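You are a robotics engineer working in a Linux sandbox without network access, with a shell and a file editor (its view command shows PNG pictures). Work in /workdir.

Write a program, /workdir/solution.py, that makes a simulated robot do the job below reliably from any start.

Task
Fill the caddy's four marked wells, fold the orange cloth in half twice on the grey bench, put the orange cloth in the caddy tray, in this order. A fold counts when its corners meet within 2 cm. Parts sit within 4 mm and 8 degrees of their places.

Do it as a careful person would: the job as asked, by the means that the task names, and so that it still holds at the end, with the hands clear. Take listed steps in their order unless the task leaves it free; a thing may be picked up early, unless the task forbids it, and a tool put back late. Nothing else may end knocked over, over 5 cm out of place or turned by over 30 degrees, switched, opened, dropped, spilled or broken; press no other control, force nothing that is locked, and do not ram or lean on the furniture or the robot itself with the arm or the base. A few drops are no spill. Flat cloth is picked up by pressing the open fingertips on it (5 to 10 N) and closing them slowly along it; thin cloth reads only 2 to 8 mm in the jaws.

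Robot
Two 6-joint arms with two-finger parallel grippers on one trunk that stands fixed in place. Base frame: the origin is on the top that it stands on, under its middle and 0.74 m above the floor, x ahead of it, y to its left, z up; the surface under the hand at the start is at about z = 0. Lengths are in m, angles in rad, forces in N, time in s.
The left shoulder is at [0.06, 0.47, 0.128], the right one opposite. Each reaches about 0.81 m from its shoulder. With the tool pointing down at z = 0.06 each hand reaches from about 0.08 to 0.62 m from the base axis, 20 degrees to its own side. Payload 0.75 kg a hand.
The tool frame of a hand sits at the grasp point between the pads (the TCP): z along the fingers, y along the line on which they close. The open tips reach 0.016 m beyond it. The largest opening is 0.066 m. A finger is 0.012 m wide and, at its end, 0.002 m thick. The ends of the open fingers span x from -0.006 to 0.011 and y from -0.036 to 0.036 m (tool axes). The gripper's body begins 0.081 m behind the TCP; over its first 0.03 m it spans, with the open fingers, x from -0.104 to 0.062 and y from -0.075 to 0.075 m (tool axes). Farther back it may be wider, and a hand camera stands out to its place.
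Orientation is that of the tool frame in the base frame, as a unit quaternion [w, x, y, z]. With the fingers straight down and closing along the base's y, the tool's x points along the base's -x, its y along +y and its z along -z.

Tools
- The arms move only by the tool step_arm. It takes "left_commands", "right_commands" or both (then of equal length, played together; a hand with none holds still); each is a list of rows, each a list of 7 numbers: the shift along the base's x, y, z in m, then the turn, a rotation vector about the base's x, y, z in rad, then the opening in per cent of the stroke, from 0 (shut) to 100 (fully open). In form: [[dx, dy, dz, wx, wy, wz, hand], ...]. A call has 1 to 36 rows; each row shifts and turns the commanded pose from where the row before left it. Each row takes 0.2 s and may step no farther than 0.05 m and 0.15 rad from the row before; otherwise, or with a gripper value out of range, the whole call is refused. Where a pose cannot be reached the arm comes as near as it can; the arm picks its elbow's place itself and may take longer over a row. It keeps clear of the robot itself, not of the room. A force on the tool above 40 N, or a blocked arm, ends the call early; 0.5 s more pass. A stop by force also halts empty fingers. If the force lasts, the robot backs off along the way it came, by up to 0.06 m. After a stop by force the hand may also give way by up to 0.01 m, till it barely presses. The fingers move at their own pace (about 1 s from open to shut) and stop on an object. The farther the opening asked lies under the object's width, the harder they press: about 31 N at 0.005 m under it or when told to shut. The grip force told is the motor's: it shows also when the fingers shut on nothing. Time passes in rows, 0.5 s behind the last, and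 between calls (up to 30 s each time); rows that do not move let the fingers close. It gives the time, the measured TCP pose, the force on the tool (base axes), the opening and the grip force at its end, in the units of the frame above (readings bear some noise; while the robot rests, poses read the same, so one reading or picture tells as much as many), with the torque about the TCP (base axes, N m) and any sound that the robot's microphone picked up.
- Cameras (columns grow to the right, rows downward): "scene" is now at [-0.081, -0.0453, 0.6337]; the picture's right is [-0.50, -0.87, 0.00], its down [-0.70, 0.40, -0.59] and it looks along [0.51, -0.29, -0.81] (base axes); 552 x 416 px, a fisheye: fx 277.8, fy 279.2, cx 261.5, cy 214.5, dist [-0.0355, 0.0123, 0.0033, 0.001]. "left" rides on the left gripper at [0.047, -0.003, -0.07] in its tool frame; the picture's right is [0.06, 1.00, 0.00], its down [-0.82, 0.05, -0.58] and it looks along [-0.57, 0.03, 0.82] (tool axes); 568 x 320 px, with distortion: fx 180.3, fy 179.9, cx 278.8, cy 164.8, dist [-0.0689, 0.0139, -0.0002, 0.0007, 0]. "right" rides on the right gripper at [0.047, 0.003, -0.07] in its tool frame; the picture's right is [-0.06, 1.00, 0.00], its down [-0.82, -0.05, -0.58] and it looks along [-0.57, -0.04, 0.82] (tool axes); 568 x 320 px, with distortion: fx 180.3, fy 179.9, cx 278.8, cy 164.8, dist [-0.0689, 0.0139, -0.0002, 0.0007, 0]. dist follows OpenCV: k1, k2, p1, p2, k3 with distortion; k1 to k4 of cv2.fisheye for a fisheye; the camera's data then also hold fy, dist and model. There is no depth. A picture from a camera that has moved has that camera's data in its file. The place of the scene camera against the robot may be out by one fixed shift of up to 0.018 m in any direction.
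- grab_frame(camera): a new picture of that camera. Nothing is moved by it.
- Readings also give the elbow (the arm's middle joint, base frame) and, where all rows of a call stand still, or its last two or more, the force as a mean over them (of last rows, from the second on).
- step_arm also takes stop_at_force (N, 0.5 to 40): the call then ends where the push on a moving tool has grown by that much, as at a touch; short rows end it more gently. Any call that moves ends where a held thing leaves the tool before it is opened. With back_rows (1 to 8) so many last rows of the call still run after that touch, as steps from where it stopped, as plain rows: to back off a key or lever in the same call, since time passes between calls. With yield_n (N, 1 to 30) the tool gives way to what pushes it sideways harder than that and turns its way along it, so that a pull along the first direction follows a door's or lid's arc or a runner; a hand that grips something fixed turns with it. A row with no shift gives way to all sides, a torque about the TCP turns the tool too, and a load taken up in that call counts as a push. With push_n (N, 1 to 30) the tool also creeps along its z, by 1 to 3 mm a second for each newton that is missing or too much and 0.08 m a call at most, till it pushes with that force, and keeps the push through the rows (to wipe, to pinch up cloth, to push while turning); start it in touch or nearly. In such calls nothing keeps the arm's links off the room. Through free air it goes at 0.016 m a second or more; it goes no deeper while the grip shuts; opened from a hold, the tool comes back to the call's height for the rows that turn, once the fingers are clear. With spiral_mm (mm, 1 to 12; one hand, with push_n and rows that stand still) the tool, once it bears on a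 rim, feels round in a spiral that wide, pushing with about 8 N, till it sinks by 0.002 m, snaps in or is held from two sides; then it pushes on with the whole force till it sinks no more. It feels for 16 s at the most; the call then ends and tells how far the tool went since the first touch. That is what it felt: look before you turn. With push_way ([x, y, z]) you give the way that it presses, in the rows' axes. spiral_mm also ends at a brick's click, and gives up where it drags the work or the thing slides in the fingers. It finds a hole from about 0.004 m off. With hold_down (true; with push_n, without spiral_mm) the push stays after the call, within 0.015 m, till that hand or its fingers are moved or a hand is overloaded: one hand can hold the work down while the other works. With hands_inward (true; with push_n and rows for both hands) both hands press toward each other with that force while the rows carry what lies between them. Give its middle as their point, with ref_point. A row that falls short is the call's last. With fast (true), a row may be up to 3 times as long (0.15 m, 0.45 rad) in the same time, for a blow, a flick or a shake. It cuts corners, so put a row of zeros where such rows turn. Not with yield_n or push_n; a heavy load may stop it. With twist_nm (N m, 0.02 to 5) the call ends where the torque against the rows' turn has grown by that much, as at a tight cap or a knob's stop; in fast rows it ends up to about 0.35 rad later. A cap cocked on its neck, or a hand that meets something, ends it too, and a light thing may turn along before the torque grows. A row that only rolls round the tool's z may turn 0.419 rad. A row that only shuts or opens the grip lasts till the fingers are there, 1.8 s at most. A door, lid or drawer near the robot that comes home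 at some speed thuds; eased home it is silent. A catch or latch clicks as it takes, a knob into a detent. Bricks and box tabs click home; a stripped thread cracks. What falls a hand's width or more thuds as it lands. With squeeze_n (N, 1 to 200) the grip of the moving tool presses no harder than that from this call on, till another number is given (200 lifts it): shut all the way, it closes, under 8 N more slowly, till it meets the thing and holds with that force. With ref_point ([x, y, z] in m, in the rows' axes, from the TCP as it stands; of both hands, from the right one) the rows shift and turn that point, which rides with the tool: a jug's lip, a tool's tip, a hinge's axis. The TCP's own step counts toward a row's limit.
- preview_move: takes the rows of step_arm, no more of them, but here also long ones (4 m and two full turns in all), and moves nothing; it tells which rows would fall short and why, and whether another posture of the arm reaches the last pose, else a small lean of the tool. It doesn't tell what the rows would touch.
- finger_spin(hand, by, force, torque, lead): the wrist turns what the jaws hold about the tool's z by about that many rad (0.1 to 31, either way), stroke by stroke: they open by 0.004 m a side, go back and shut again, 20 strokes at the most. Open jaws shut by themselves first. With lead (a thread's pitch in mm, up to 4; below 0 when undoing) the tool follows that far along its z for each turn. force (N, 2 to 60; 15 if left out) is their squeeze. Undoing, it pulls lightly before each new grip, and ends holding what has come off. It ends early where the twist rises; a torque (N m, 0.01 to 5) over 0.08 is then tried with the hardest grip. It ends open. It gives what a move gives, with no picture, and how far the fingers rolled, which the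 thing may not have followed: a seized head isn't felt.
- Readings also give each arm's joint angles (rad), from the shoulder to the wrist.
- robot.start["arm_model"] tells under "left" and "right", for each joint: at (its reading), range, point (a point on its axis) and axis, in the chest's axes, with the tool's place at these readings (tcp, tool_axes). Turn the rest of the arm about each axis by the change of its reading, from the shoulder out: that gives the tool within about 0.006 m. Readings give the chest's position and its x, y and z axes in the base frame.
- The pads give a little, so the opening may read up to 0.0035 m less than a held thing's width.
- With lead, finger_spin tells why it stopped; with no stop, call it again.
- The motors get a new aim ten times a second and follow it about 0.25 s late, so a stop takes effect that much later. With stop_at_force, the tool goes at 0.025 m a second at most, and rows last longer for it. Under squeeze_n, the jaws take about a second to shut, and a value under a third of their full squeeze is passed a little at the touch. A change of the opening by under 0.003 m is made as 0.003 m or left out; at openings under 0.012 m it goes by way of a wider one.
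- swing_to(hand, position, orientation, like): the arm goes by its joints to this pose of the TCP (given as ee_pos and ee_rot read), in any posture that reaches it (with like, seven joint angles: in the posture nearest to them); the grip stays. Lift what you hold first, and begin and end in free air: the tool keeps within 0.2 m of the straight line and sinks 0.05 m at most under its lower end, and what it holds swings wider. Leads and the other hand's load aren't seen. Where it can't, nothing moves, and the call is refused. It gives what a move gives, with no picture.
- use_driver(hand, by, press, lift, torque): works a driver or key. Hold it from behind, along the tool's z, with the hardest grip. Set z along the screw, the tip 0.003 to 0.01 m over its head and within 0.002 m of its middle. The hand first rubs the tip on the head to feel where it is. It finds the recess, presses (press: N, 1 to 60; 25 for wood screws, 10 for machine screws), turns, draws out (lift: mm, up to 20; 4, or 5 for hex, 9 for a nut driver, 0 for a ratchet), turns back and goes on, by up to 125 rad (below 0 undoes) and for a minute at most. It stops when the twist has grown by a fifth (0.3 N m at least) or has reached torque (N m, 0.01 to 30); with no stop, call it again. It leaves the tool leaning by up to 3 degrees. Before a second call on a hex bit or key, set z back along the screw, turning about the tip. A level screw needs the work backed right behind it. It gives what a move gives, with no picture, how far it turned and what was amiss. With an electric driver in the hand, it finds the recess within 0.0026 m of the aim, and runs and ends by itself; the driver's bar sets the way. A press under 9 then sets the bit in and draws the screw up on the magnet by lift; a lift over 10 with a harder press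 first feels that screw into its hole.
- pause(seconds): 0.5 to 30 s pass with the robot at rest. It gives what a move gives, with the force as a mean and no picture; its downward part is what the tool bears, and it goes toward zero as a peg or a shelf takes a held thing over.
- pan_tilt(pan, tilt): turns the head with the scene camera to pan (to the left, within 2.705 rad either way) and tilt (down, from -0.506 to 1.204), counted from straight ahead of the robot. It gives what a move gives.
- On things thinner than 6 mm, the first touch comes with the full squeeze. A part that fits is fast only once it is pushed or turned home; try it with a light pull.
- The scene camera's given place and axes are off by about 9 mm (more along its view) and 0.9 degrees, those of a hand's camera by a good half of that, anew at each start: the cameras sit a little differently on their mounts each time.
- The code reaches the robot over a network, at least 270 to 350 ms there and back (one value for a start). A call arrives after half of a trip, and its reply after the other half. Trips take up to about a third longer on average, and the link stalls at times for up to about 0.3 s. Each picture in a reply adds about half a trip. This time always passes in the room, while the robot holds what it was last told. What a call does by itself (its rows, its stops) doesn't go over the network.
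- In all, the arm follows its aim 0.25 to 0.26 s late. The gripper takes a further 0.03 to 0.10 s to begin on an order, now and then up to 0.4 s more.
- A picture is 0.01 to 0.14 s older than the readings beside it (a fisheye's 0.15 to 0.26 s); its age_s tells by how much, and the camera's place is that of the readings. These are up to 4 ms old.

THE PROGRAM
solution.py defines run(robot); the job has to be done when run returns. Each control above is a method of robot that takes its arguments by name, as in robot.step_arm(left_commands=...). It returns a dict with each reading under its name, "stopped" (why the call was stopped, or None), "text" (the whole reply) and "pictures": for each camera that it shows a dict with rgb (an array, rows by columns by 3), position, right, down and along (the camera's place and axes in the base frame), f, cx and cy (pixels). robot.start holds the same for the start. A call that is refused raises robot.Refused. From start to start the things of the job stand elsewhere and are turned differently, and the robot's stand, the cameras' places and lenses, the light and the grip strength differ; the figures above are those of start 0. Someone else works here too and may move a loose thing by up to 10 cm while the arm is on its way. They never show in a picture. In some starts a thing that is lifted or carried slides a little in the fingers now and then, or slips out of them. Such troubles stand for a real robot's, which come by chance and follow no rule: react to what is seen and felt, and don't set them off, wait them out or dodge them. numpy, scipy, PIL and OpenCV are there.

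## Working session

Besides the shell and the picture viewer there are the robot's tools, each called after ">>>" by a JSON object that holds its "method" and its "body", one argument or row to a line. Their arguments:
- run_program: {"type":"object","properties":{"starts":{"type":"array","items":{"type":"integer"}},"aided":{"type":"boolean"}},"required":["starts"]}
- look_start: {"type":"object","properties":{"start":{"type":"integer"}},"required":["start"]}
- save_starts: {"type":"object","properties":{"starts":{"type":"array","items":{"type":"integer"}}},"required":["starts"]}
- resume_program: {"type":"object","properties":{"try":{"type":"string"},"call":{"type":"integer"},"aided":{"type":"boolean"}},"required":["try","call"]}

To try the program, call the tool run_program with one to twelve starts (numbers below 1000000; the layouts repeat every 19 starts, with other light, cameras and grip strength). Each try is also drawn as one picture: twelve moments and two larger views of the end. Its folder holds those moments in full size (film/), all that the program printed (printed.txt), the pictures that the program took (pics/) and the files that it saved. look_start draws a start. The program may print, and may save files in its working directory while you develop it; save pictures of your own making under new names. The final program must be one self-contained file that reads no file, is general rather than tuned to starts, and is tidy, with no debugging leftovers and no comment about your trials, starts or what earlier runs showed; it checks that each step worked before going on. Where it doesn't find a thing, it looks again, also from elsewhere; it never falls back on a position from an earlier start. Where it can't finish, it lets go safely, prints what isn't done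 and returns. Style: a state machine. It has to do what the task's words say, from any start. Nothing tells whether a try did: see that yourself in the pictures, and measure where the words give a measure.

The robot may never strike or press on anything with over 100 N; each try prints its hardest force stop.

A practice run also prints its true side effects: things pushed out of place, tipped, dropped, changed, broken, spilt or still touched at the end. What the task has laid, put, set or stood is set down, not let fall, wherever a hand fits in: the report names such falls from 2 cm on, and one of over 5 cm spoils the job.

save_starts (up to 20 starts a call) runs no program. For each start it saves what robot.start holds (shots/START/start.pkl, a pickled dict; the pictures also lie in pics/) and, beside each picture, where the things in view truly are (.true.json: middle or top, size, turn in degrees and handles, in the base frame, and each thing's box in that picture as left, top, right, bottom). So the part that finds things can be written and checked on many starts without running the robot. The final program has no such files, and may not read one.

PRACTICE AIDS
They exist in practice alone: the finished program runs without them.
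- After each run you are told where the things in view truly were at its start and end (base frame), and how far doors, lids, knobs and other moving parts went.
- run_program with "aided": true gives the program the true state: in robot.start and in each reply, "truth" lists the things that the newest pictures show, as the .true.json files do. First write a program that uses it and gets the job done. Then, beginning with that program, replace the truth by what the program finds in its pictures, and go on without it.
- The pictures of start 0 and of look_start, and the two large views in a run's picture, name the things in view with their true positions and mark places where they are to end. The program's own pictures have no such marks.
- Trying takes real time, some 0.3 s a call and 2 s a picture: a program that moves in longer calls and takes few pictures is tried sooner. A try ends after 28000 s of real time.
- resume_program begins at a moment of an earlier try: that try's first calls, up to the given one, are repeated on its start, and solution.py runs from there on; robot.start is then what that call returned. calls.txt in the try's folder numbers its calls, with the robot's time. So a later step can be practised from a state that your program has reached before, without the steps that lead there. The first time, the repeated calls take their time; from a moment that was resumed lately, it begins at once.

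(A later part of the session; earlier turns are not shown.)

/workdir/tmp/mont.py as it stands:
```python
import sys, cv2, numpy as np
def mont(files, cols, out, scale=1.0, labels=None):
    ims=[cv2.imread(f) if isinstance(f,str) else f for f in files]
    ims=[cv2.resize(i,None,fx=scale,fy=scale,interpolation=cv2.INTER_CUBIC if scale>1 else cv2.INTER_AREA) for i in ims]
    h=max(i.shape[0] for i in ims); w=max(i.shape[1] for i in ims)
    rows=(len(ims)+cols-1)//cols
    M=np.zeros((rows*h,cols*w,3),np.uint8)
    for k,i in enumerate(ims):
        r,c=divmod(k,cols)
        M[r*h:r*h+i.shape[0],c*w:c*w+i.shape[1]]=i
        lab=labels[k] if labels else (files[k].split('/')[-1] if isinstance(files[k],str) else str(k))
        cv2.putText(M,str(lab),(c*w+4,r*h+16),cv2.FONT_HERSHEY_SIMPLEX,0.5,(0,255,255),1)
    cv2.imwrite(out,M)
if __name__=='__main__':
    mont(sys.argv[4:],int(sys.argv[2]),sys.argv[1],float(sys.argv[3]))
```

View /workdir/tmp/a.png

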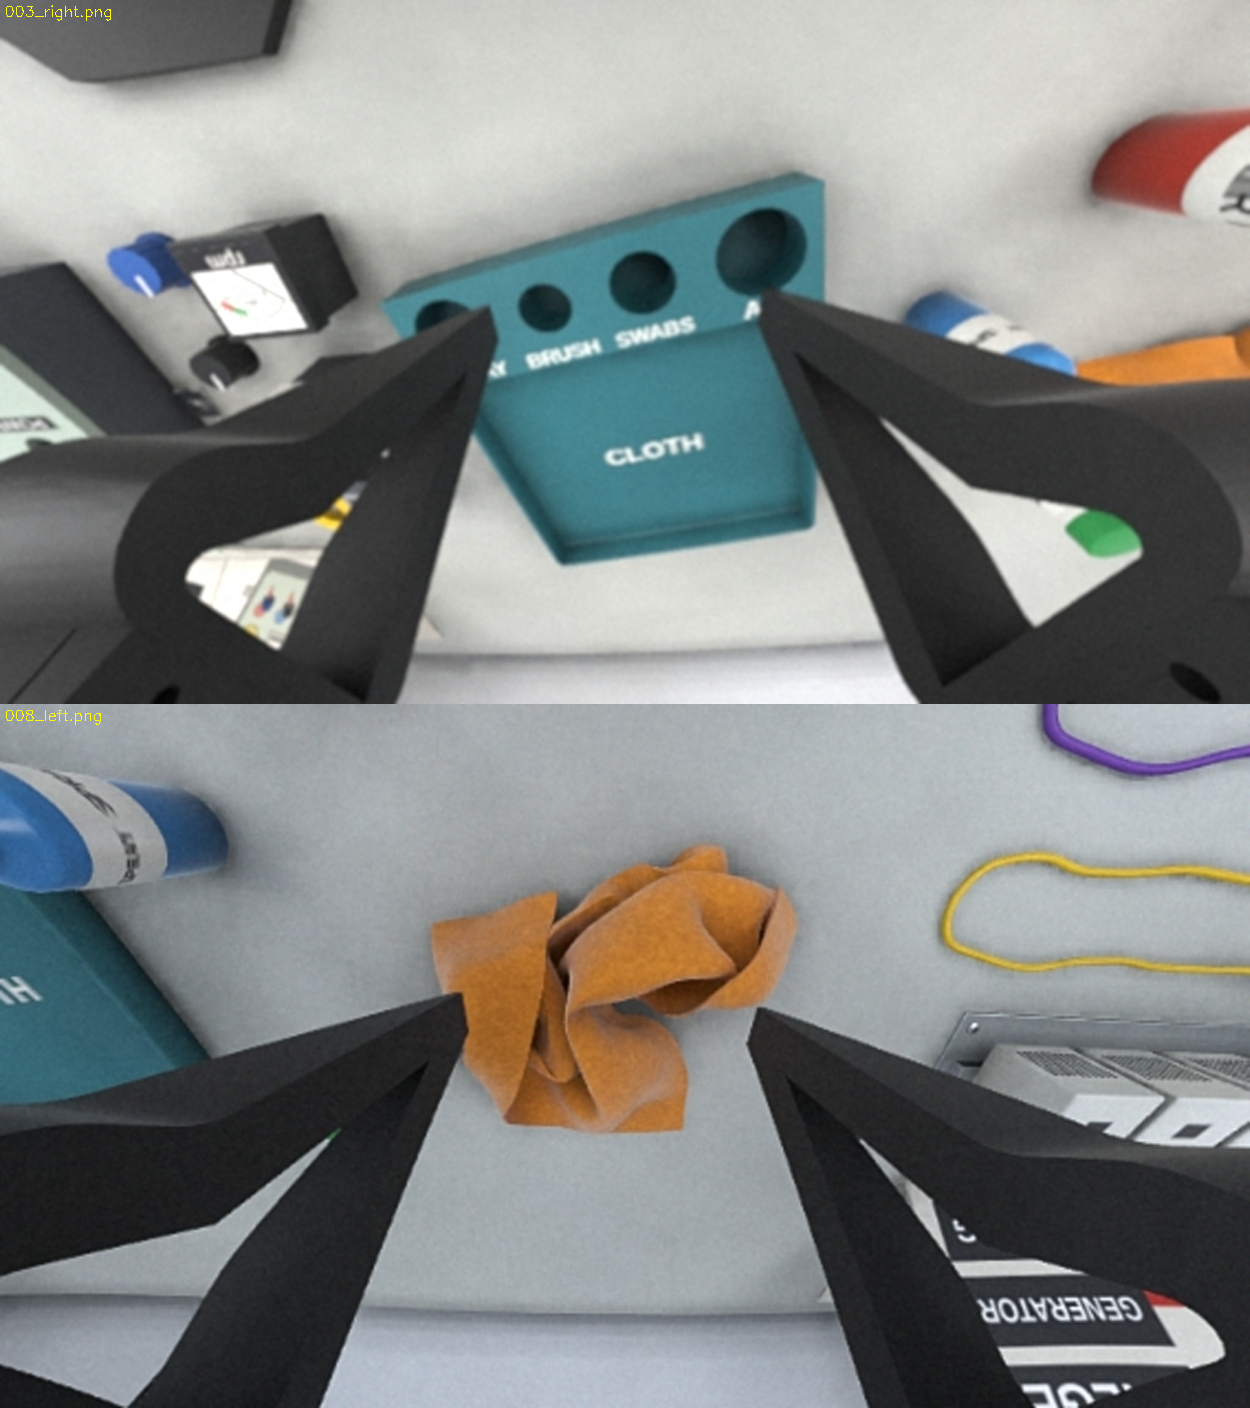

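View /workdir/tmp/b.png

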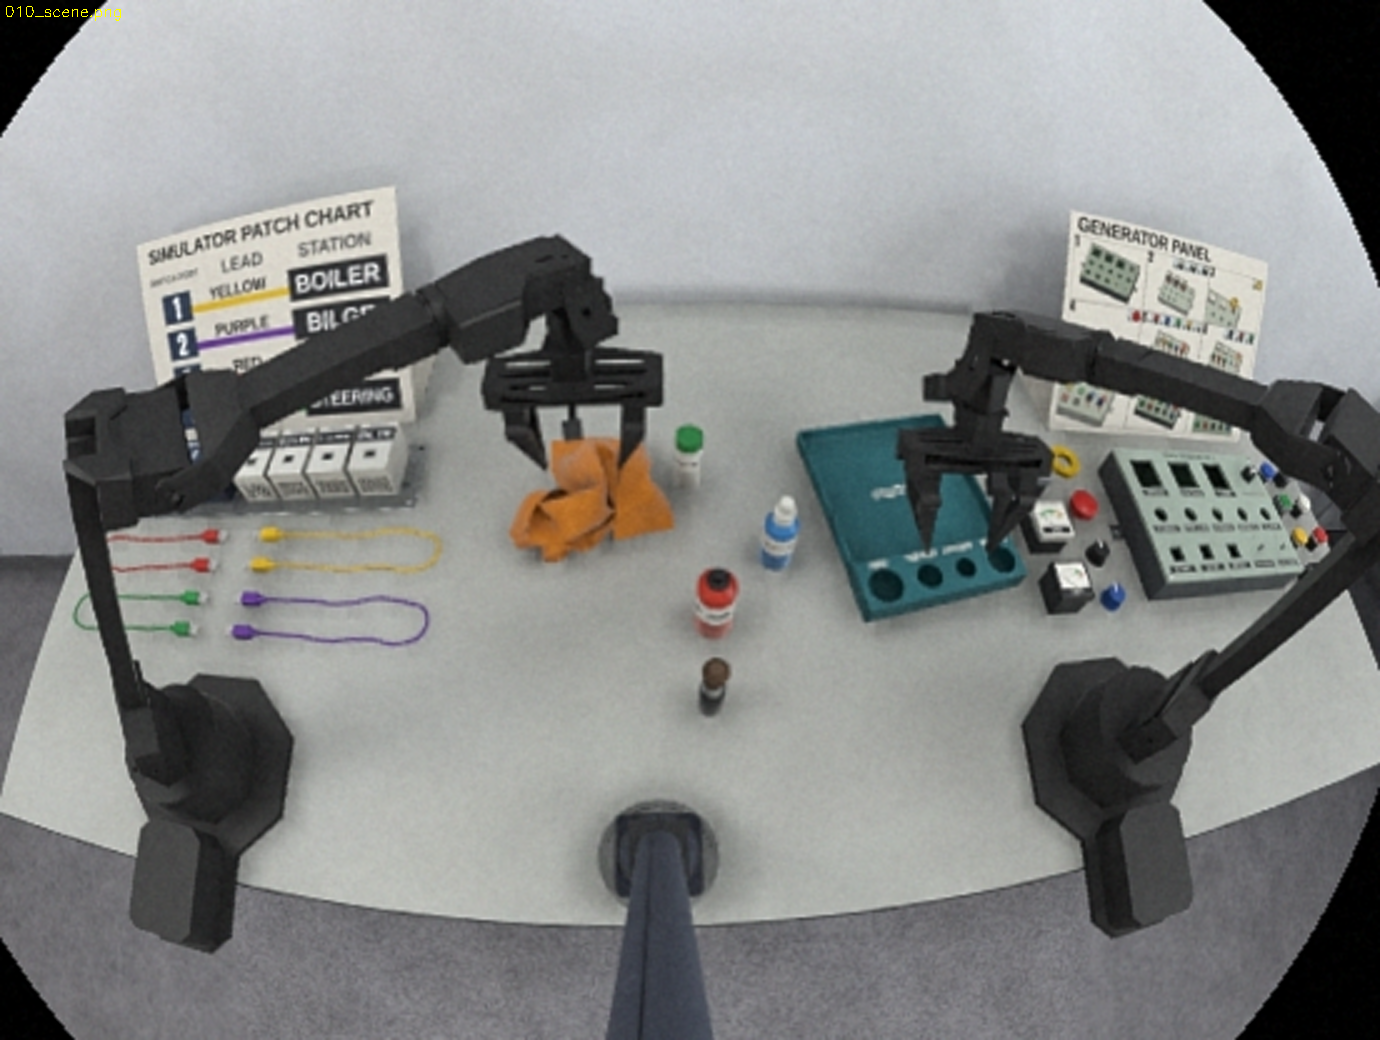

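```bash
cd /workdir; pip list 2>/dev/null | head -40; which gcc g++ cc; mkdir -p dev; cat > dev/lib0.py <<'EOF'
import numpy as np, time, pickle, cv2
from scipy.spatial.transform import Rotation as Rot
np.set_printoptions(precision=4, suppress=True, linewidth=160)
SH={'left':np.array([0.06,0.47,0.128]),'right':np.array([0.06,-0.47,0.128])}
def q2m(q): return Rot.from_quat([q[1],q[2],q[3],q[0]]).as_matrix()
def rz(a): return Rot.from_rotvec([0,0,a]).as_matrix()
DOWN=np.diag([-1.,1,-1])
def tool(yaw,tilt=0,lean_dir=None):
    """yaw: heading of tool -x; tilt toward lean_dir heading"""
    if lean_dir is None: lean_dir=yaw
    ax=np.array([np.sin(lean_dir),-np.cos(lean_dir),0])
    return Rot.from_rotvec(ax*tilt).as_matrix()@rz(yaw)@DOWN
def heading(h,p): return np.arctan2(p[1]-SH[h][1],p[0]-SH[h][0])
class Bot:
    def __init__(s,robot):
        s.r=robot; s.last=robot.start; s.truth=robot.start.get('truth')
        s.p={h:np.array(s.last[h+'_ee_pos']) for h in SH}
        s.R={h:q2m(s.last[h+'_ee_rot']) for h in SH}
        s.g={h:(100 if s.last[h+'_finger_gap']>0.03 else 0) for h in SH}
        s.n=0
    def pos(s,h): return np.array(s.last[h+'_ee_pos'])
    def rot(s,h): return q2m(s.last[h+'_ee_rot'])
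    def T(s,name):
        return next((t for t in s.truth if t['name']==name),None)
    def call(s,name,**k):
        t0=time.time()
        r=getattr(s.r,name)(**k); s.n+=1
        if 'left_ee_pos' in r: s.last=r
        if r.get('truth'): s.truth=r['truth']
        s.dt=time.time()-t0
        return r
    def show(s,h,tag=''):
        e=Rot.from_matrix(s.rot(h)@s.R[h].T).as_rotvec()
        print(f"#{s.n} t={s.last['t']} rt={s.dt:.1f} {tag} {h} pos{s.pos(h)} err{(s.pos(h)-s.p[h])*1000} rot{np.degrees(e).round(1)} F{s.last[h+'_wrist_force']} gap {s.last[h+'_finger_gap']} {s.last[h+'_finger_force']} stop={s.last['stopped']}")
    def path(s,paths,step=0.04,astep=0.13,hold=0,tag='',**k):
        """paths: {hand:[(p,R,g),...]} same count"""
        rows={h:[] for h in paths}
        for i in range(len(next(iter(paths.values())))):
            seg={}; n=1
            for h in paths:
                p,R,g=paths[h][i]
                p=s.p[h] if p is None else np.array(p,float); R=s.R[h] if R is None else R; g=s.g[h] if g is None else g
                d=p-s.p[h]; w=Rot.from_matrix(R@s.R[h].T).as_rotvec()
                n=max(n,int(np.ceil(np.linalg.norm(d)/step)),int(np.ceil(np.linalg.norm(w)/astep)))
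                seg[h]=(d,w,g); s.p[h]=p; s.R[h]=R; s.g[h]=g
            for h,(d,w,g) in seg.items(): rows[h]+=[[*map(float,d/n),*map(float,w/n),float(g)]]*n
        for h in rows: rows[h]+=[[0,0,0,0,0,0,float(s.g[h])]]*hold
        N=len(next(iter(rows.values())))
        for i in range(0,N,36):
            r=s.call('step_arm',**{h+'_commands':rows[h][i:i+36] for h in rows},**k)
            if r['stopped']: break
        for h in paths: s.show(h,tag)
        return r
    def go(s,h,p=None,R=None,g=None,**k): return s.path({h:[(p,R,g)]},**k)
    def rel(s,h,d,g=None,**k): return s.go(h,s.p[h]+np.array(d),None,g,**k)
    def sync(s,h): s.p[h]=s.pos(h); s.R[h]=s.rot(h)
    def pic(s,c):
        r=s.call('grab_frame',camera=c); cl=s.T('orange cloth') if s.truth else None
        print(f'#{s.n} pic {c} rt={s.dt:.1f}', cl and (cl['own_corners'],cl['lies_open']))
        return r['pictures'][c]
    def ramp(s,h,g1,n,**k):
        rows=[[0,0,0,0,0,0,float(g)] for g in np.linspace(s.g[h],g1,n+1)[1:]]+[[0,0,0,0,0,0,float(g1)]]
        s.g[h]=g1
        r=s.call('step_arm',**{h+'_commands':rows},**k); s.show(h,'ramp'); return r
EOF
cat > dev/e1.py <<'EOF'
def run(robot):
    b=Bot(robot)
    b.call('pan_tilt',pan=0.15,tilt=1.0)
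    b.pic('scene')
    C=np.array(b.T('orange cloth')['own_corners']); cen=np.array(b.T('orange cloth')['centre'])
    c=C[3]; d=cen-c; d[2]=0; d/=np.linalg.norm(d)
    tgt=c+d*0.02
    yaw=np.arctan2(d[1],d[0])+np.pi
    h='left'
    R=tool(yaw)
    b.go(h,[tgt[0],tgt[1],0.1],R,60)
    b.go(h,hold=1); b.go(h,hold=1)
    b.pic(h)
    b.go(h,[tgt[0],tgt[1],0.035])
    b.pic(h)
    r=b.go(h,hold=4,push_n=7); print(r['text'])
    b.pic(h)
    r=b.ramp(h,0,10,push_n=7); print(r['text'])
    b.pic(h)
    b.sync(h)
    b.rel(h,[0,0,0.1])
    b.pic(h); b.pic('scene')
    b.go(h,[0.38,0.2,0.44],tool(-0.7,1.0))
    b.pic(h); b.pic('scene')
EOF
cat dev/lib0.py dev/e1.py > solution.py
```

```text
which: no gcc in (/usr/local/sbin:/usr/local/bin:/usr/sbin:/usr/bin:/sbin:/bin)
which: no g++ in (/usr/local/sbin:/usr/local/bin:/usr/sbin:/usr/bin:/sbin:/bin)
which: no cc in (/usr/local/sbin:/usr/local/bin:/usr/sbin:/usr/bin:/sbin:/bin)
```

>>> {"method": "run_program", "body": {
  "starts": [3],
  "aided": true
}}

```text
start 3: the program ran to its end; ended at 22 s after 18 calls; force stops 0; side effects: none; picture: runs/004_start3/film.png
truly, at the start (base frame, m): teal caddy middle [0.516, -0.179, 0.014], turned 108.0 degrees; small spray bottle middle [0.201, -0.143, 0.05], turned -166.0 degrees; lens brush middle [0.18, -0.049, 0.048], turned 2.0 degrees; swab tube middle [0.533, -0.012, 0.04], turned 11.0 degrees; air duster can middle [0.358, 0.005, 0.05], turned -92.0 degrees; orange cloth middle [0.323, 0.14, 0.02], its own corners [[0.249, 0.206, 0.016], [0.293, 0.138, 0.003], [0.28, 0.088, 0.001], [0.392, 0.219, 0.001]], 27% lying open; grey bench top [0.341, -0.025, 0.0], turned -90.0 degrees; caddy tray top [0.542, -0.171, 0.004], turned 108.0 degrees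; grey panel meter middle [0.406, -0.36, 0.021], turned -90.0 degrees; white panel meter middle [0.326, -0.36, 0.021], turned -90.0 degrees; black panel meter middle [0.246, -0.36, 0.021], turned -90.0 degrees; red mushroom head middle [0.364, -0.438, 0.013], turned -90.0 degrees; black pointer knob middle [0.298, -0.438, 0.01], turned -90.0 degrees; yellow stop collar middle [0.441, -0.443, 0.005], turned -90.0 degrees; blue pointer knob middle [0.237, -0.438, 0.01], turned -90.0 degrees; yellow patch lead middle [0.325, 0.434, 0.003]
truly, at the end (base frame, m): teal caddy middle [0.516, -0.179, 0.014], turned 108.0 degrees; small spray bottle middle [0.201, -0.143, 0.05], turned -166.0 degrees; lens brush middle [0.18, -0.049, 0.048], turned 2.0 degrees; swab tube middle [0.533, -0.012, 0.04], turned 11.0 degrees; air duster can middle [0.358, 0.005, 0.05], turned -92.0 degrees; orange cloth middle [0.324, 0.14, 0.019], its own corners [[0.248, 0.205, 0.016], [0.293, 0.138, 0.003], [0.281, 0.09, 0.001], [0.4, 0.217, 0.001]], 28% lying open; grey bench top [0.341, -0.025, 0.0], turned -90.0 degrees; caddy tray top [0.542, -0.171, 0.004], turned 108.0 degrees; grey panel meter middle [0.406, -0.36, 0.021], turned -90.0 degrees; white panel meter middle [0.326, -0.36, 0.021], turned -90.0 degrees; black panel meter middle [0.246, -0.36, 0.021], turned -90.0 degrees; red mushroom head middle [0.364, -0.438, 0.013], turned -90.0 degrees; black pointer knob middle [0.298, -0.438, 0.01], turned -90.0 degrees; yellow stop collar middle [0.441, -0.443, 0.005], turned -90.0 degrees; blue pointer knob middle [0.237, -0.438, 0.01], turned -90.0 degrees
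0, 1.356, 0.002, 1.597, 0.724]
right_elbow: [0.1479, -0.391, 0.4099]
left joints allow a turn about the tool's z of: [4.538, -1.396]
chest position: [-0.0001, 0.0001, 0.1279]
chest axes: [[1.0, 0.0, 0.0], [0.0, 1.0, 0.0], [0.0, 0.0, 1.0]]
head pan, tilt: [0.15, 0.998]
#10 pic left rt=2.2 ([[0.249, 0.206, 0.016], [0.293, 0.138, 0.003], [0.28, 0.088, 0.001], [0.392, 0.219, 0.001]], 0.27)
#11 t=14.6 rt=10.1 ramp left pos[0.3811 0.2035 0.0181] err[  2.2566  -0.4367 -16.9   ] rot[-0.3 -1.3  0.3] F[-1.1, 0.5, 1.3] gap 0.0072 0.1 stop=stopped in row 8 (left hand): the held thing left the tool; the commanded pose is now the measured one
t: 14.6
left_ee_pos: [0.3811, 0.2035, 0.0181]
left_ee_rot: [0.009, -0.416, 0.909, -0.007]
left_wrist_force: [-1.1, 0.5, 1.3]
left_mean force: [0.31, 0.24, 8.6]
left_ft_torque: [0.02, -0.09, -0.04]
left_finger_gap: 0.0072
left_finger_force: 0.1
left_joint angles: [0.698, 0.372, 0.0, 1.794, -0.012, 0.955, 1.56]
left_elbow: [0.1861, 0.364, 0.386]
right_ee_pos: [0.3694, -0.1925, 0.2144]
right_ee_rot: [-0.005, -0.003, 1.0, -0.004]
right_wrist_force: [-0.2, 0.5, -0.1]
right_mean force: [-0.24, 0.02, 0.1]
right_ft_torque: [0.05, 0.07, 0.01]
right_finger_gap: 0.0659
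right_finger_force: 0.1
right_joint angles: [0.73, 0.201, 0.0, 1.356, 0.002, 1.597, 0.724]
right_elbow: [0.1479, -0.391, 0.4099]
left joints allow a turn about the tool's z of: [4.538, -1.396]
chest position: [-0.0001, 0.0001, 0.1279]
chest axes: [[1.0, 0.0, 0.0001], [0.0, 1.0, 0.0], [-0.0001, 0.0, 1.0]]
head pan, tilt: [0.15, 0.998]
stopped in row 8 (left hand): the held thing left the tool; the commanded pose is now the measured one
#12 pic left rt=3.3 ([[0.248, 0.205, 0.016], [0.293, 0.138, 0.003], [0.281, 0.09, 0.001], [0.396, 0.215, 0.001]], 0.27)
#13 t=16.6 rt=3.3  left pos[0.381  0.2041 0.1076] err[ -0.1   0.6 -10.5] rot[1.  0.6 0. ] F[0.7, -1.8, -5.7] gap 0.0 7.5 stop=None
#14 pic left rt=1.5 ([[0.248, 0.205, 0.016], [0.293, 0.138, 0.003], [0.281, 0.09, 0.001], [0.4, 0.217, 0.001]], 0.28)
#15 pic scene rt=2.0 ([[0.248, 0.205, 0.016], [0.293, 0.138, 0.003], [0.281, 0.09, 0.001], [0.4, 0.217, 0.001]], 0.28)
#16 t=21.3 rt=3.7  left pos[0.3856 0.1961 0.4296] err[  5.6  -3.9 -10.4] rot[ 1.2  1.6 -0.5] F[0.7, -1.6, -3.7] gap 0.0 7.4 stop=None
#17 pic left rt=1.7 ([[0.248, 0.205, 0.016], [0.293, 0.138, 0.003], [0.281, 0.09, 0.001], [0.4, 0.217, 0.001]], 0.28)
#18 pic scene rt=2.4 ([[0.248, 0.205, 0.016], [0.293, 0.138, 0.003], [0.281, 0.09, 0.001], [0.4, 0.217, 0.001]], 0.28)
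```

```bash
cd /workdir; cat $(ls -d runs/* | tail -1)/printed.txt | grep -v -e right_ -e chest -e elbow
```

```text
#2 pic scene rt=2.4 ([[0.249, 0.206, 0.016], [0.293, 0.138, 0.003], [0.28, 0.088, 0.001], [0.392, 0.219, 0.001]], 0.27)
#3 t=4.4 rt=3.2  left pos[0.3776 0.2048 0.0983] err[-1.2434  0.8633 -1.7   ] rot[ 0.9  0.3 -0.2] F[7.5, -6.9, -0.2] gap 0.04 0.0 stop=None
#4 t=5.6 rt=1.7  left pos[0.3775 0.2049 0.0974] err[-1.3434  0.9633 -2.6   ] rot[ 0.9  0.3 -0.2] F[7.6, -7.0, 0.9] gap 0.04 0.1 stop=None
#5 t=6.9 rt=1.5  left pos[0.3774 0.205  0.0974] err[-1.4434  1.0633 -2.6   ] rot[ 0.9  0.3 -0.2] F[7.6, -7.2, -0.4] gap 0.04 0.0 stop=None
#6 pic left rt=1.6 ([[0.249, 0.206, 0.016], [0.293, 0.138, 0.003], [0.28, 0.088, 0.001], [0.392, 0.219, 0.001]], 0.27)
#7 t=8.6 rt=2.3  left pos[0.3775 0.2041 0.0426] err[-1.3434  0.1633  7.6   ] rot[ 0.1 -0.6 -0.2] F[1.0, -1.4, 3.2] gap 0.04 0.1 stop=None
#8 pic left rt=2.0 ([[0.249, 0.206, 0.016], [0.293, 0.138, 0.003], [0.28, 0.088, 0.001], [0.392, 0.219, 0.001]], 0.27)
#9 t=10.9 rt=4.1  left pos[0.3781 0.2036 0.0272] err[-0.7434 -0.3367 -7.8   ] rot[ 0.1 -0.7 -0.2] F[0.5, -0.6, 4.6] gap 0.04 0.0 stop=None
t: 10.9
left_ee_pos: [0.3781, 0.2036, 0.0272]
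left_ee_rot: [0.006, -0.412, 0.911, -0.002]
left_wrist_force: [0.5, -0.6, 4.6]
left_mean force: [1.26, -0.78, 4.11]
left_ft_torque: [0.16, 0.21, 0.0]
left_finger_gap: 0.04
left_finger_force: 0.0
left_joint angles: [0.702, 0.356, 0.0, 1.784, -0.009, 0.993, 1.555]
left joints allow a turn about the tool's z of: [4.538, -1.396]
head pan, tilt: [0.15, 0.998]
#10 pic left rt=2.2 ([[0.249, 0.206, 0.016], [0.293, 0.138, 0.003], [0.28, 0.088, 0.001], [0.392, 0.219, 0.001]], 0.27)
#11 t=14.6 rt=10.1 ramp left pos[0.3811 0.2035 0.0181] err[  2.2566  -0.4367 -16.9   ] rot[-0.3 -1.3  0.3] F[-1.1, 0.5, 1.3] gap 0.0072 0.1 stop=stopped in row 8 (left hand): the held thing left the tool; the commanded pose is now the measured one
t: 14.6
left_ee_pos: [0.3811, 0.2035, 0.0181]
left_ee_rot: [0.009, -0.416, 0.909, -0.007]
left_wrist_force: [-1.1, 0.5, 1.3]
left_mean force: [0.31, 0.24, 8.6]
left_ft_torque: [0.02, -0.09, -0.04]
left_finger_gap: 0.0072
left_finger_force: 0.1
left_joint angles: [0.698, 0.372, 0.0, 1.794, -0.012, 0.955, 1.56]
left joints allow a turn about the tool's z of: [4.538, -1.396]
head pan, tilt: [0.15, 0.998]
stopped in row 8 (left hand): the held thing left the tool; the commanded pose is now the measured one
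#12 pic left rt=3.3 ([[0.248, 0.205, 0.016], [0.293, 0.138, 0.003], [0.281, 0.09, 0.001], [0.396, 0.215, 0.001]], 0.27)
#13 t=16.6 rt=3.3  left pos[0.381  0.2041 0.1076] err[ -0.1   0.6 -10.5] rot[1.  0.6 0. ] F[0.7, -1.8, -5.7] gap 0.0 7.5 stop=None
#14 pic left rt=1.5 ([[0.248, 0.205, 0.016], [0.293, 0.138, 0.003], [0.281, 0.09, 0.001], [0.4, 0.217, 0.001]], 0.28)
#15 pic scene rt=2.0 ([[0.248, 0.205, 0.016], [0.293, 0.138, 0.003], [0.281, 0.09, 0.001], [0.4, 0.217, 0.001]], 0.28)
#16 t=21.3 rt=3.7  left pos[0.3856 0.1961 0.4296] err[  5.6  -3.9 -10.4] rot[ 1.2  1.6 -0.5] F[0.7, -1.6, -3.7] gap 0.0 7.4 stop=None
#17 pic left rt=1.7 ([[0.248, 0.205, 0.016], [0.293, 0.138, 0.003], [0.281, 0.09, 0.001], [0.4, 0.217, 0.001]], 0.28)
#18 pic scene rt=2.4 ([[0.248, 0.205, 0.016], [0.293, 0.138, 0.003], [0.281, 0.09, 0.001], [0.4, 0.217, 0.001]], 0.28)
```

```bash
cd /workdir; D=runs/004_start3/pics; ls $D/*.png; python3 tmp/mont.py tmp/a.png 2 1.3 $D/00[2-9]_left.png $D/01*_left.png
```

```text
runs/004_start3/pics/000_left.png
runs/004_start3/pics/000_right.png
runs/004_start3/pics/000_scene.png
runs/004_start3/pics/002_scene.png
runs/004_start3/pics/006_left.png
runs/004_start3/pics/009_left.png
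runs/004_start3/pics/011_left.png
runs/004_start3/pics/014_left.png
runs/004_start3/pics/016_left.png
runs/004_start3/pics/017_scene.png
runs/004_start3/pics/019_left.png
runs/004_start3/pics/020_scene.png
```

View /workdir/tmp/a.png

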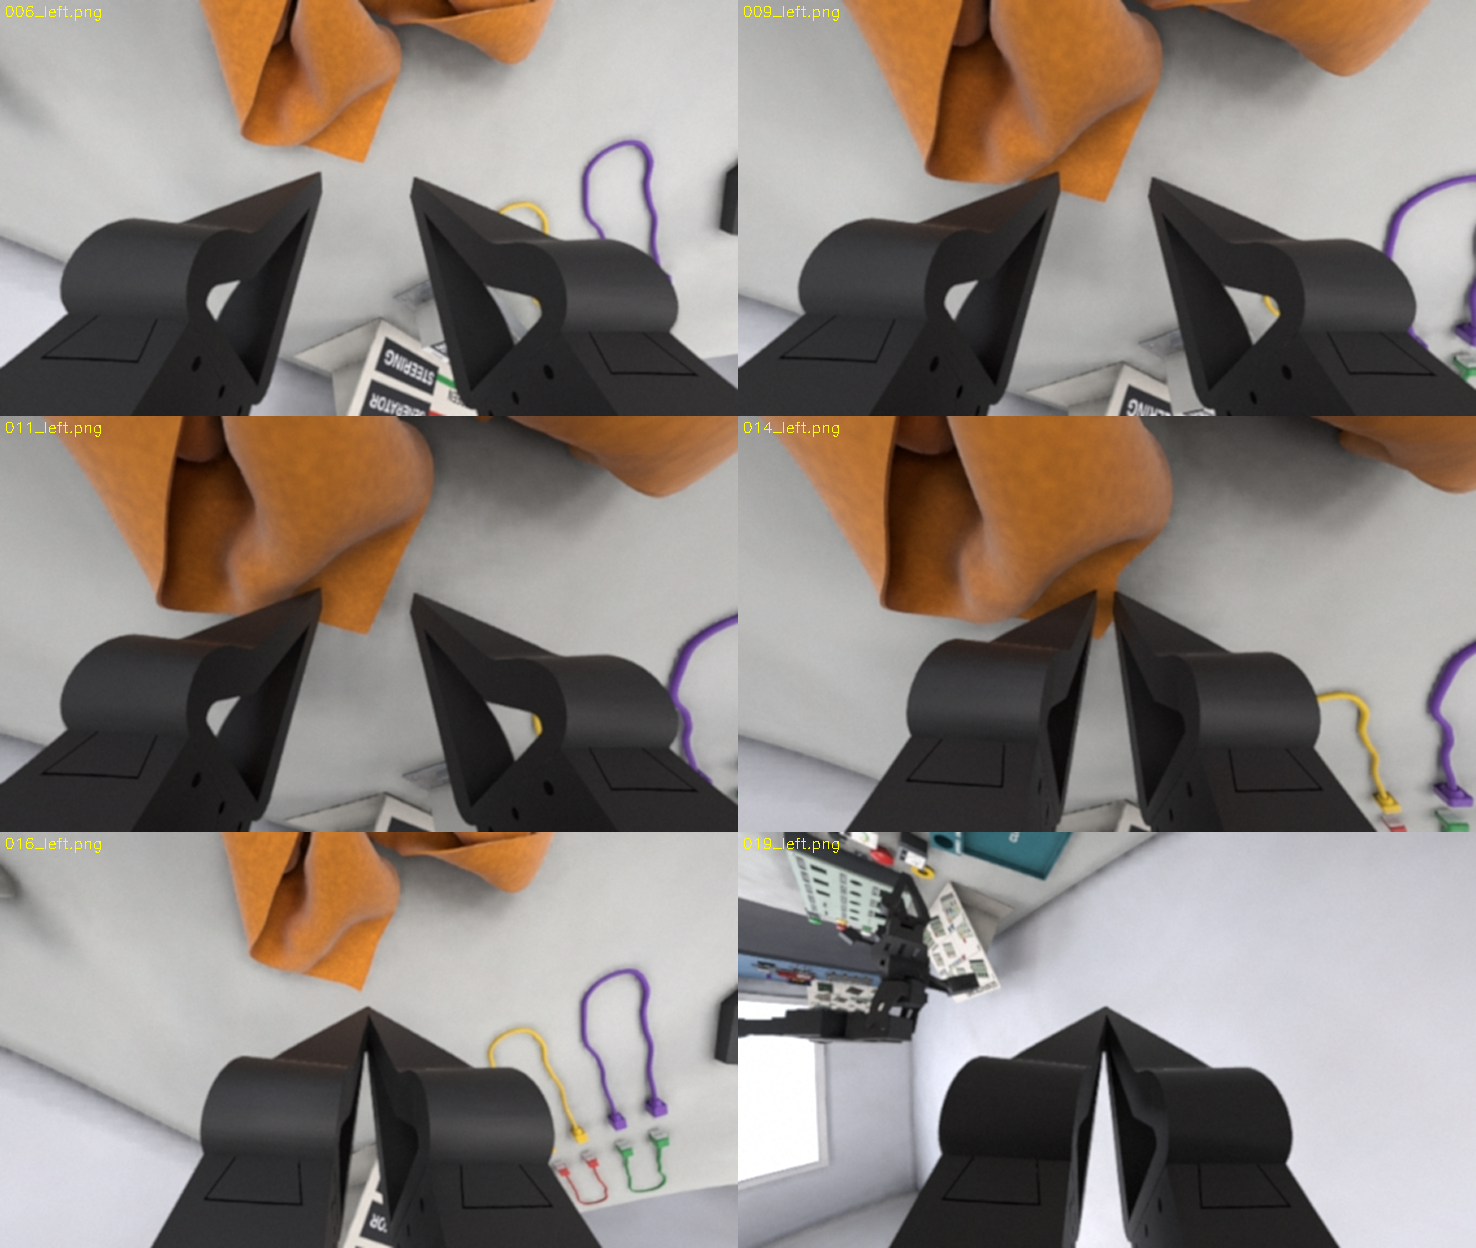

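```bash
cd /workdir; cat > dev/e1.py <<'EOF'
def run(robot):
    b=Bot(robot)
    h='left'
    b.sync(h); b.g[h]=60
    R=b.R[h]
    b.go(h,b.p[h]+R[:,0]*0.005,g=45)
    b.rel(h,[0,0,-0.025])
    r=b.go(h,hold=6,push_n=7); print(r['left_mean force'])
    b.pic(h)
    r=b.ramp(h,0,8,push_n=7); print(r.get('left_mean force'))
    b.pic(h)
    b.sync(h)
    b.go(h,hold=2)
    b.rel(h,[0,0,0.05])
    b.pic(h); b.pic('scene')
    if b.last['left_finger_gap']<0.0005: return
    b.go(h,[0.38,0.2,0.44],tool(-0.7,1.0))
    b.pic(h); b.pic('scene')
EOF
cat dev/lib0.py dev/e1.py > solution.py; cat runs/004_start3/calls.txt | head -12; cat > tmp/last.sh <<'EOF'
D=$(ls -d /workdir/runs/* | tail -1); echo $D; cat $D/printed.txt | cut -c1-${1:-260}; ls $D/pics/*.png | xargs -n1 basename | tr '\n' ' '
EOF
```

```text
1 1.6 s pan_tilt
2 2.0 s grab_frame
3 4.4 s step_arm
4 5.6 s step_arm
5 6.9 s step_arm
6 7.2 s grab_frame
7 8.6 s step_arm
8 8.9 s grab_frame
9 10.9 s step_arm
10 11.3 s grab_frame
11 14.6 s step_arm
12 15.0 s grab_frame
```

>>> {"method": "resume_program", "body": {
  "try": "004_start3",
  "call": 7,
  "aided": true
}}

```text
start 3: the program ran to its end; ended at 26 s after 13 calls; force stops 0; side effects: kit cloth is still touched; picture: runs/005_start3/film.png
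truly, at the start (base frame, m): teal caddy middle [0.516, -0.179, 0.014], turned 108.0 degrees; small spray bottle middle [0.201, -0.143, 0.05], turned -166.0 degrees; lens brush middle [0.18, -0.049, 0.048], turned 2.0 degrees; swab tube middle [0.533, -0.012, 0.04], turned 11.0 degrees; air duster can middle [0.358, 0.005, 0.05], turned -92.0 degrees; orange cloth middle [0.323, 0.14, 0.02], its own corners [[0.249, 0.206, 0.016], [0.293, 0.138, 0.003], [0.28, 0.088, 0.001], [0.392, 0.219, 0.001]], 27% lying open; grey bench top [0.341, -0.025, 0.0], turned -90.0 degrees; caddy tray top [0.542, -0.171, 0.004], turned 108.0 degrees; grey panel meter middle [0.406, -0.36, 0.021], turned -90.0 degrees; white panel meter middle [0.326, -0.36, 0.021], turned -90.0 degrees; black panel meter middle [0.246, -0.36, 0.021], turned -90.0 degrees; red mushroom head middle [0.364, -0.438, 0.013], turned -90.0 degrees; black pointer knob middle [0.298, -0.438, 0.01], turned -90.0 degrees; yellow stop collar middle [0.441, -0.443, 0.005], turned -90.0 degrees; blue pointer knob middle [0.237, -0.438, 0.01], turned -90.0 degrees; yellow patch lead middle [0.325, 0.434, 0.003]
truly, at the end (base frame, m): teal caddy middle [0.516, -0.179, 0.014], turned 108.0 degrees; small spray bottle middle [0.201, -0.143, 0.05], turned -166.0 degrees; lens brush middle [0.18, -0.049, 0.048], turned 2.0 degrees; swab tube middle [0.533, -0.012, 0.04], turned 11.0 degrees; air duster can middle [0.358, 0.005, 0.05], turned -92.0 degrees; orange cloth middle [0.398, 0.186, 0.24], its own corners [[0.387, 0.258, 0.184], [0.42, 0.191, 0.065], [0.38, 0.171, 0.174], [0.382, 0.183, 0.433]], 13% lying open; grey bench top [0.341, -0.025, 0.0], turned -90.0 degrees; caddy tray top [0.542, -0.171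, 0.004], turned 108.0 degrees; grey panel meter middle [0.406, -0.36, 0.021], turned -90.0 degrees; white panel meter middle [0.326, -0.36, 0.021], turned -90.0 degrees; black panel meter middle [0.246, -0.36, 0.021], turned -90.0 degrees; red mushroom head middle [0.364, -0.438, 0.013], turned -90.0 degrees; black pointer knob middle [0.298, -0.438, 0.01], turned -90.0 degrees; yellow stop collar middle [0.441, -0.443, 0.005], turned -90.0 degrees; blue pointer knob middle [0.237, -0.438, 0.01], turned -90.0 degrees
#1 t=10.1 rt=2.7  left pos[0.3745 0.2011 0.0405] err[-0.0983  0.6545 -2.1494] rot[-0.1 -0.   0.1] F[2.1, -1.1, 3.7] gap 0.0301 0.0 stop=None
#2 t=11.2 rt=1.8  left pos[0.3754 0.201  0.0178] err[0.8017 0.5545 0.1506] rot[-0.  -0.3  0.3] F[1.6, -0.3, 4.8] gap 0.0299 0.0 stop=None
#3 t=13.5 rt=8.3  left pos[0.377  0.1997 0.0171] err[ 2.4017 -0.7455 -0.5494] rot[-0.3 -0.7  0.1] F[1.2, -1.5, 11.7] gap 0.0298 0.0 stop=None
[0.62, -0.4, 10.12]
#4 pic left rt=2.3 ([[0.249, 0.206, 0.016], [0.293, 0.138, 0.003], [0.28, 0.089, 0.001], [0.394, 0.218, 0.001]], 0.28)
#5 t=17.0 rt=9.3 ramp left pos[0.3786 0.1981 0.0177] err[ 4.0017 -2.3455  0.0506] rot[-0.8 -1.2  0.1] F[5.3, -3.9, 10.1] gap 0.0024 17.9 stop=None
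[1.71, -1.81, 9.79]
#6 pic left rt=2.9 ([[0.247, 0.204, 0.017], [0.293, 0.138, 0.003], [0.283, 0.09, 0.001], [0.389, 0.206, 0.015]], 0.27)
#7 t=19.1 rt=4.2  left pos[0.3786 0.1981 0.0177] err[0. 0. 0.] rot[0. 0. 0.] F[4.7, -4.0, 9.4] gap 0.0022 18.2 stop=None
#8 t=20.3 rt=3.1  left pos[0.3722 0.2044 0.0486] err[ -6.4   6.3 -19.1] rot[2.  2.3 0.2] F[1.5, 0.1, -5.9] gap 0.0022 18.1 stop=None
#9 pic left rt=1.9 ([[0.248, 0.205, 0.016], [0.293, 0.138, 0.003], [0.283, 0.09, 0.001], [0.383, 0.21, 0.047]], 0.27)
#10 pic scene rt=3.3 ([[0.248, 0.205, 0.017], [0.293, 0.138, 0.003], [0.283, 0.09, 0.001], [0.383, 0.21, 0.048]], 0.27)
#11 t=25.0 rt=12.7  left pos[0.3819 0.2004 0.4221] err[  1.9   0.4 -17.9] rot[1.9 1.3 1.1] F[0.2, -0.6, -4.9] gap 0.0019 16.9 stop=None
#12 pic left rt=2.4 ([[0.395, 0.252, 0.184], [0.413, 0.19, 0.064], [0.381, 0.175, 0.173], [0.383, 0.183, 0.433]], 0.13)
#13 pic scene rt=3.2 ([[0.39, 0.259, 0.185], [0.413, 0.176, 0.065], [0.384, 0.164, 0.173], [0.382, 0.183, 0.433]], 0.13)
```

```bash
cd /workdir; D=runs/005_start3/pics; ls $D/*.png; python3 tmp/mont.py tmp/a.png 3 1.0 $D/0*[1-9]_*.png $D/010_*.png $D/020_*.png
```

```text
runs/005_start3/pics/014_left.png
runs/005_start3/pics/017_left.png
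runs/005_start3/pics/020_left.png
runs/005_start3/pics/021_scene.png
runs/005_start3/pics/023_left.png
runs/005_start3/pics/024_scene.png[ WARN:0@0.055] global loadsave.cpp:275 findDecoder imread_('runs/005_start3/pics/010_*.png'): can't open/read file: check file path/integrity
Traceback (most recent call last):
  File "/workdir/tmp/mont.py", line 15, in <module>
    mont(sys.argv[4:],int(sys.argv[2]),sys.argv[1],float(sys.argv[3]))
    ~~~~^^^^^^^^^^^^^^^^^^^^^^^^^^^^^^^^^^^^^^^^^^^^^^^^^^^^^^^^^^^^^^
  File "/workdir/tmp/mont.py", line 4, in mont
    ims=[cv2.resize(i,None,fx=scale,fy=scale,interpolation=cv2.INTER_CUBIC if scale>1 else cv2.INTER_AREA) for i in ims]
         ~~~~~~~~~~^^^^^^^^^^^^^^^^^^^^^^^^^^^^^^^^^^^^^^^^^^^^^^^^^^^^^^^^^^^^^^^^^^^^^^^^^^^^^^^^^^^^^^^
cv2.error: OpenCV(4.12.0) /io/opencv/modules/imgproc/src/resize.cpp:4208: error: (-215:Assertion failed) !ssize.empty() in function 'resize'
```

View /workdir/tmp/a.png

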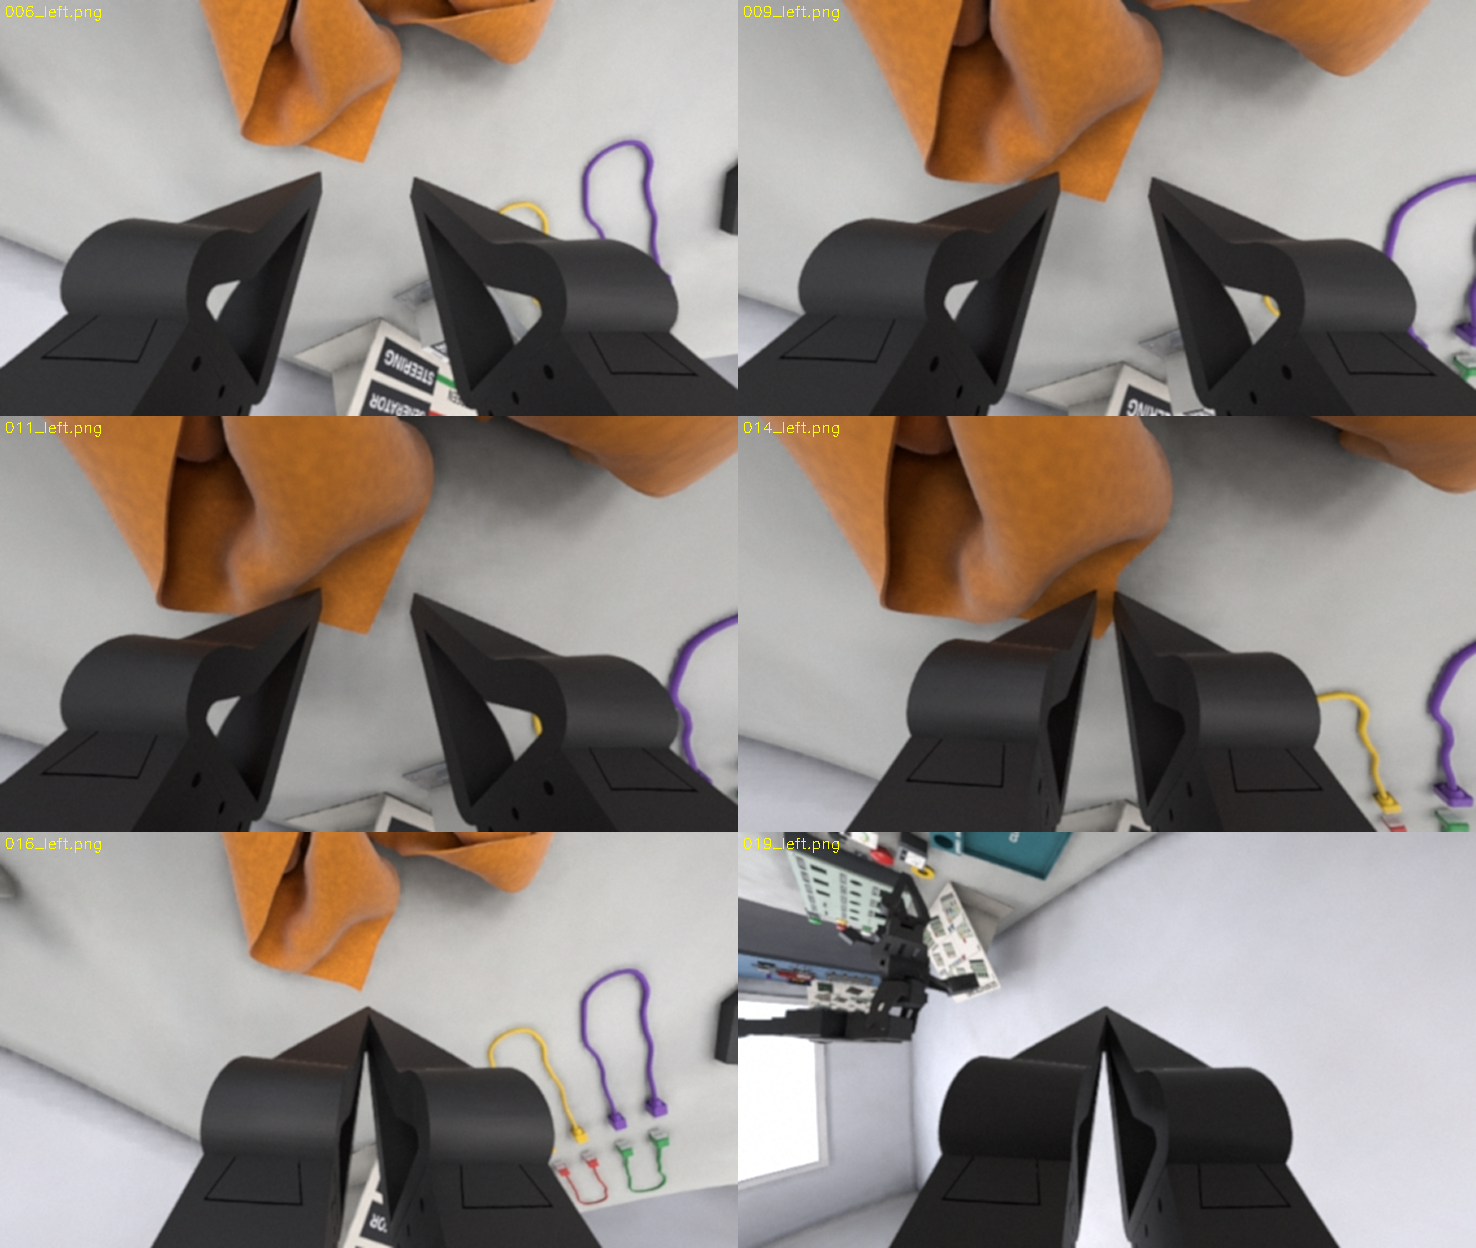

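```bash
cd /workdir; cat > tmp/v.py <<'EOF'
# usage: v.py [run-prefix|last] cols scale [filter substring] [from] [to]
import sys,glob,os
sys.path.insert(0,'/workdir/tmp')
from mont import mont
run=sorted(glob.glob('/workdir/runs/*'))[-1] if sys.argv[1]=='last' else glob.glob('/workdir/runs/'+sys.argv[1]+'*')[0]
flt=sys.argv[4] if len(sys.argv)>4 else ''
a=int(sys.argv[5]) if len(sys.argv)>5 else 1
z=int(sys.argv[6]) if len(sys.argv)>6 else 99999
fs=[f for f in glob.glob(run+'/pics/*.png') if any(x in os.path.basename(f) for x in flt.split(',')) and a<=int(os.path.basename(f).split('_')[0])<=z]
fs.sort(key=lambda f:int(os.path.basename(f).split('_')[0]))
print(run,len(fs))
mont(fs,int(sys.argv[2]),'/workdir/tmp/a.png',float(sys.argv[3]))
EOF
python3 tmp/v.py last 3 1.0
```

```text
/workdir/runs/005_start3 6
```

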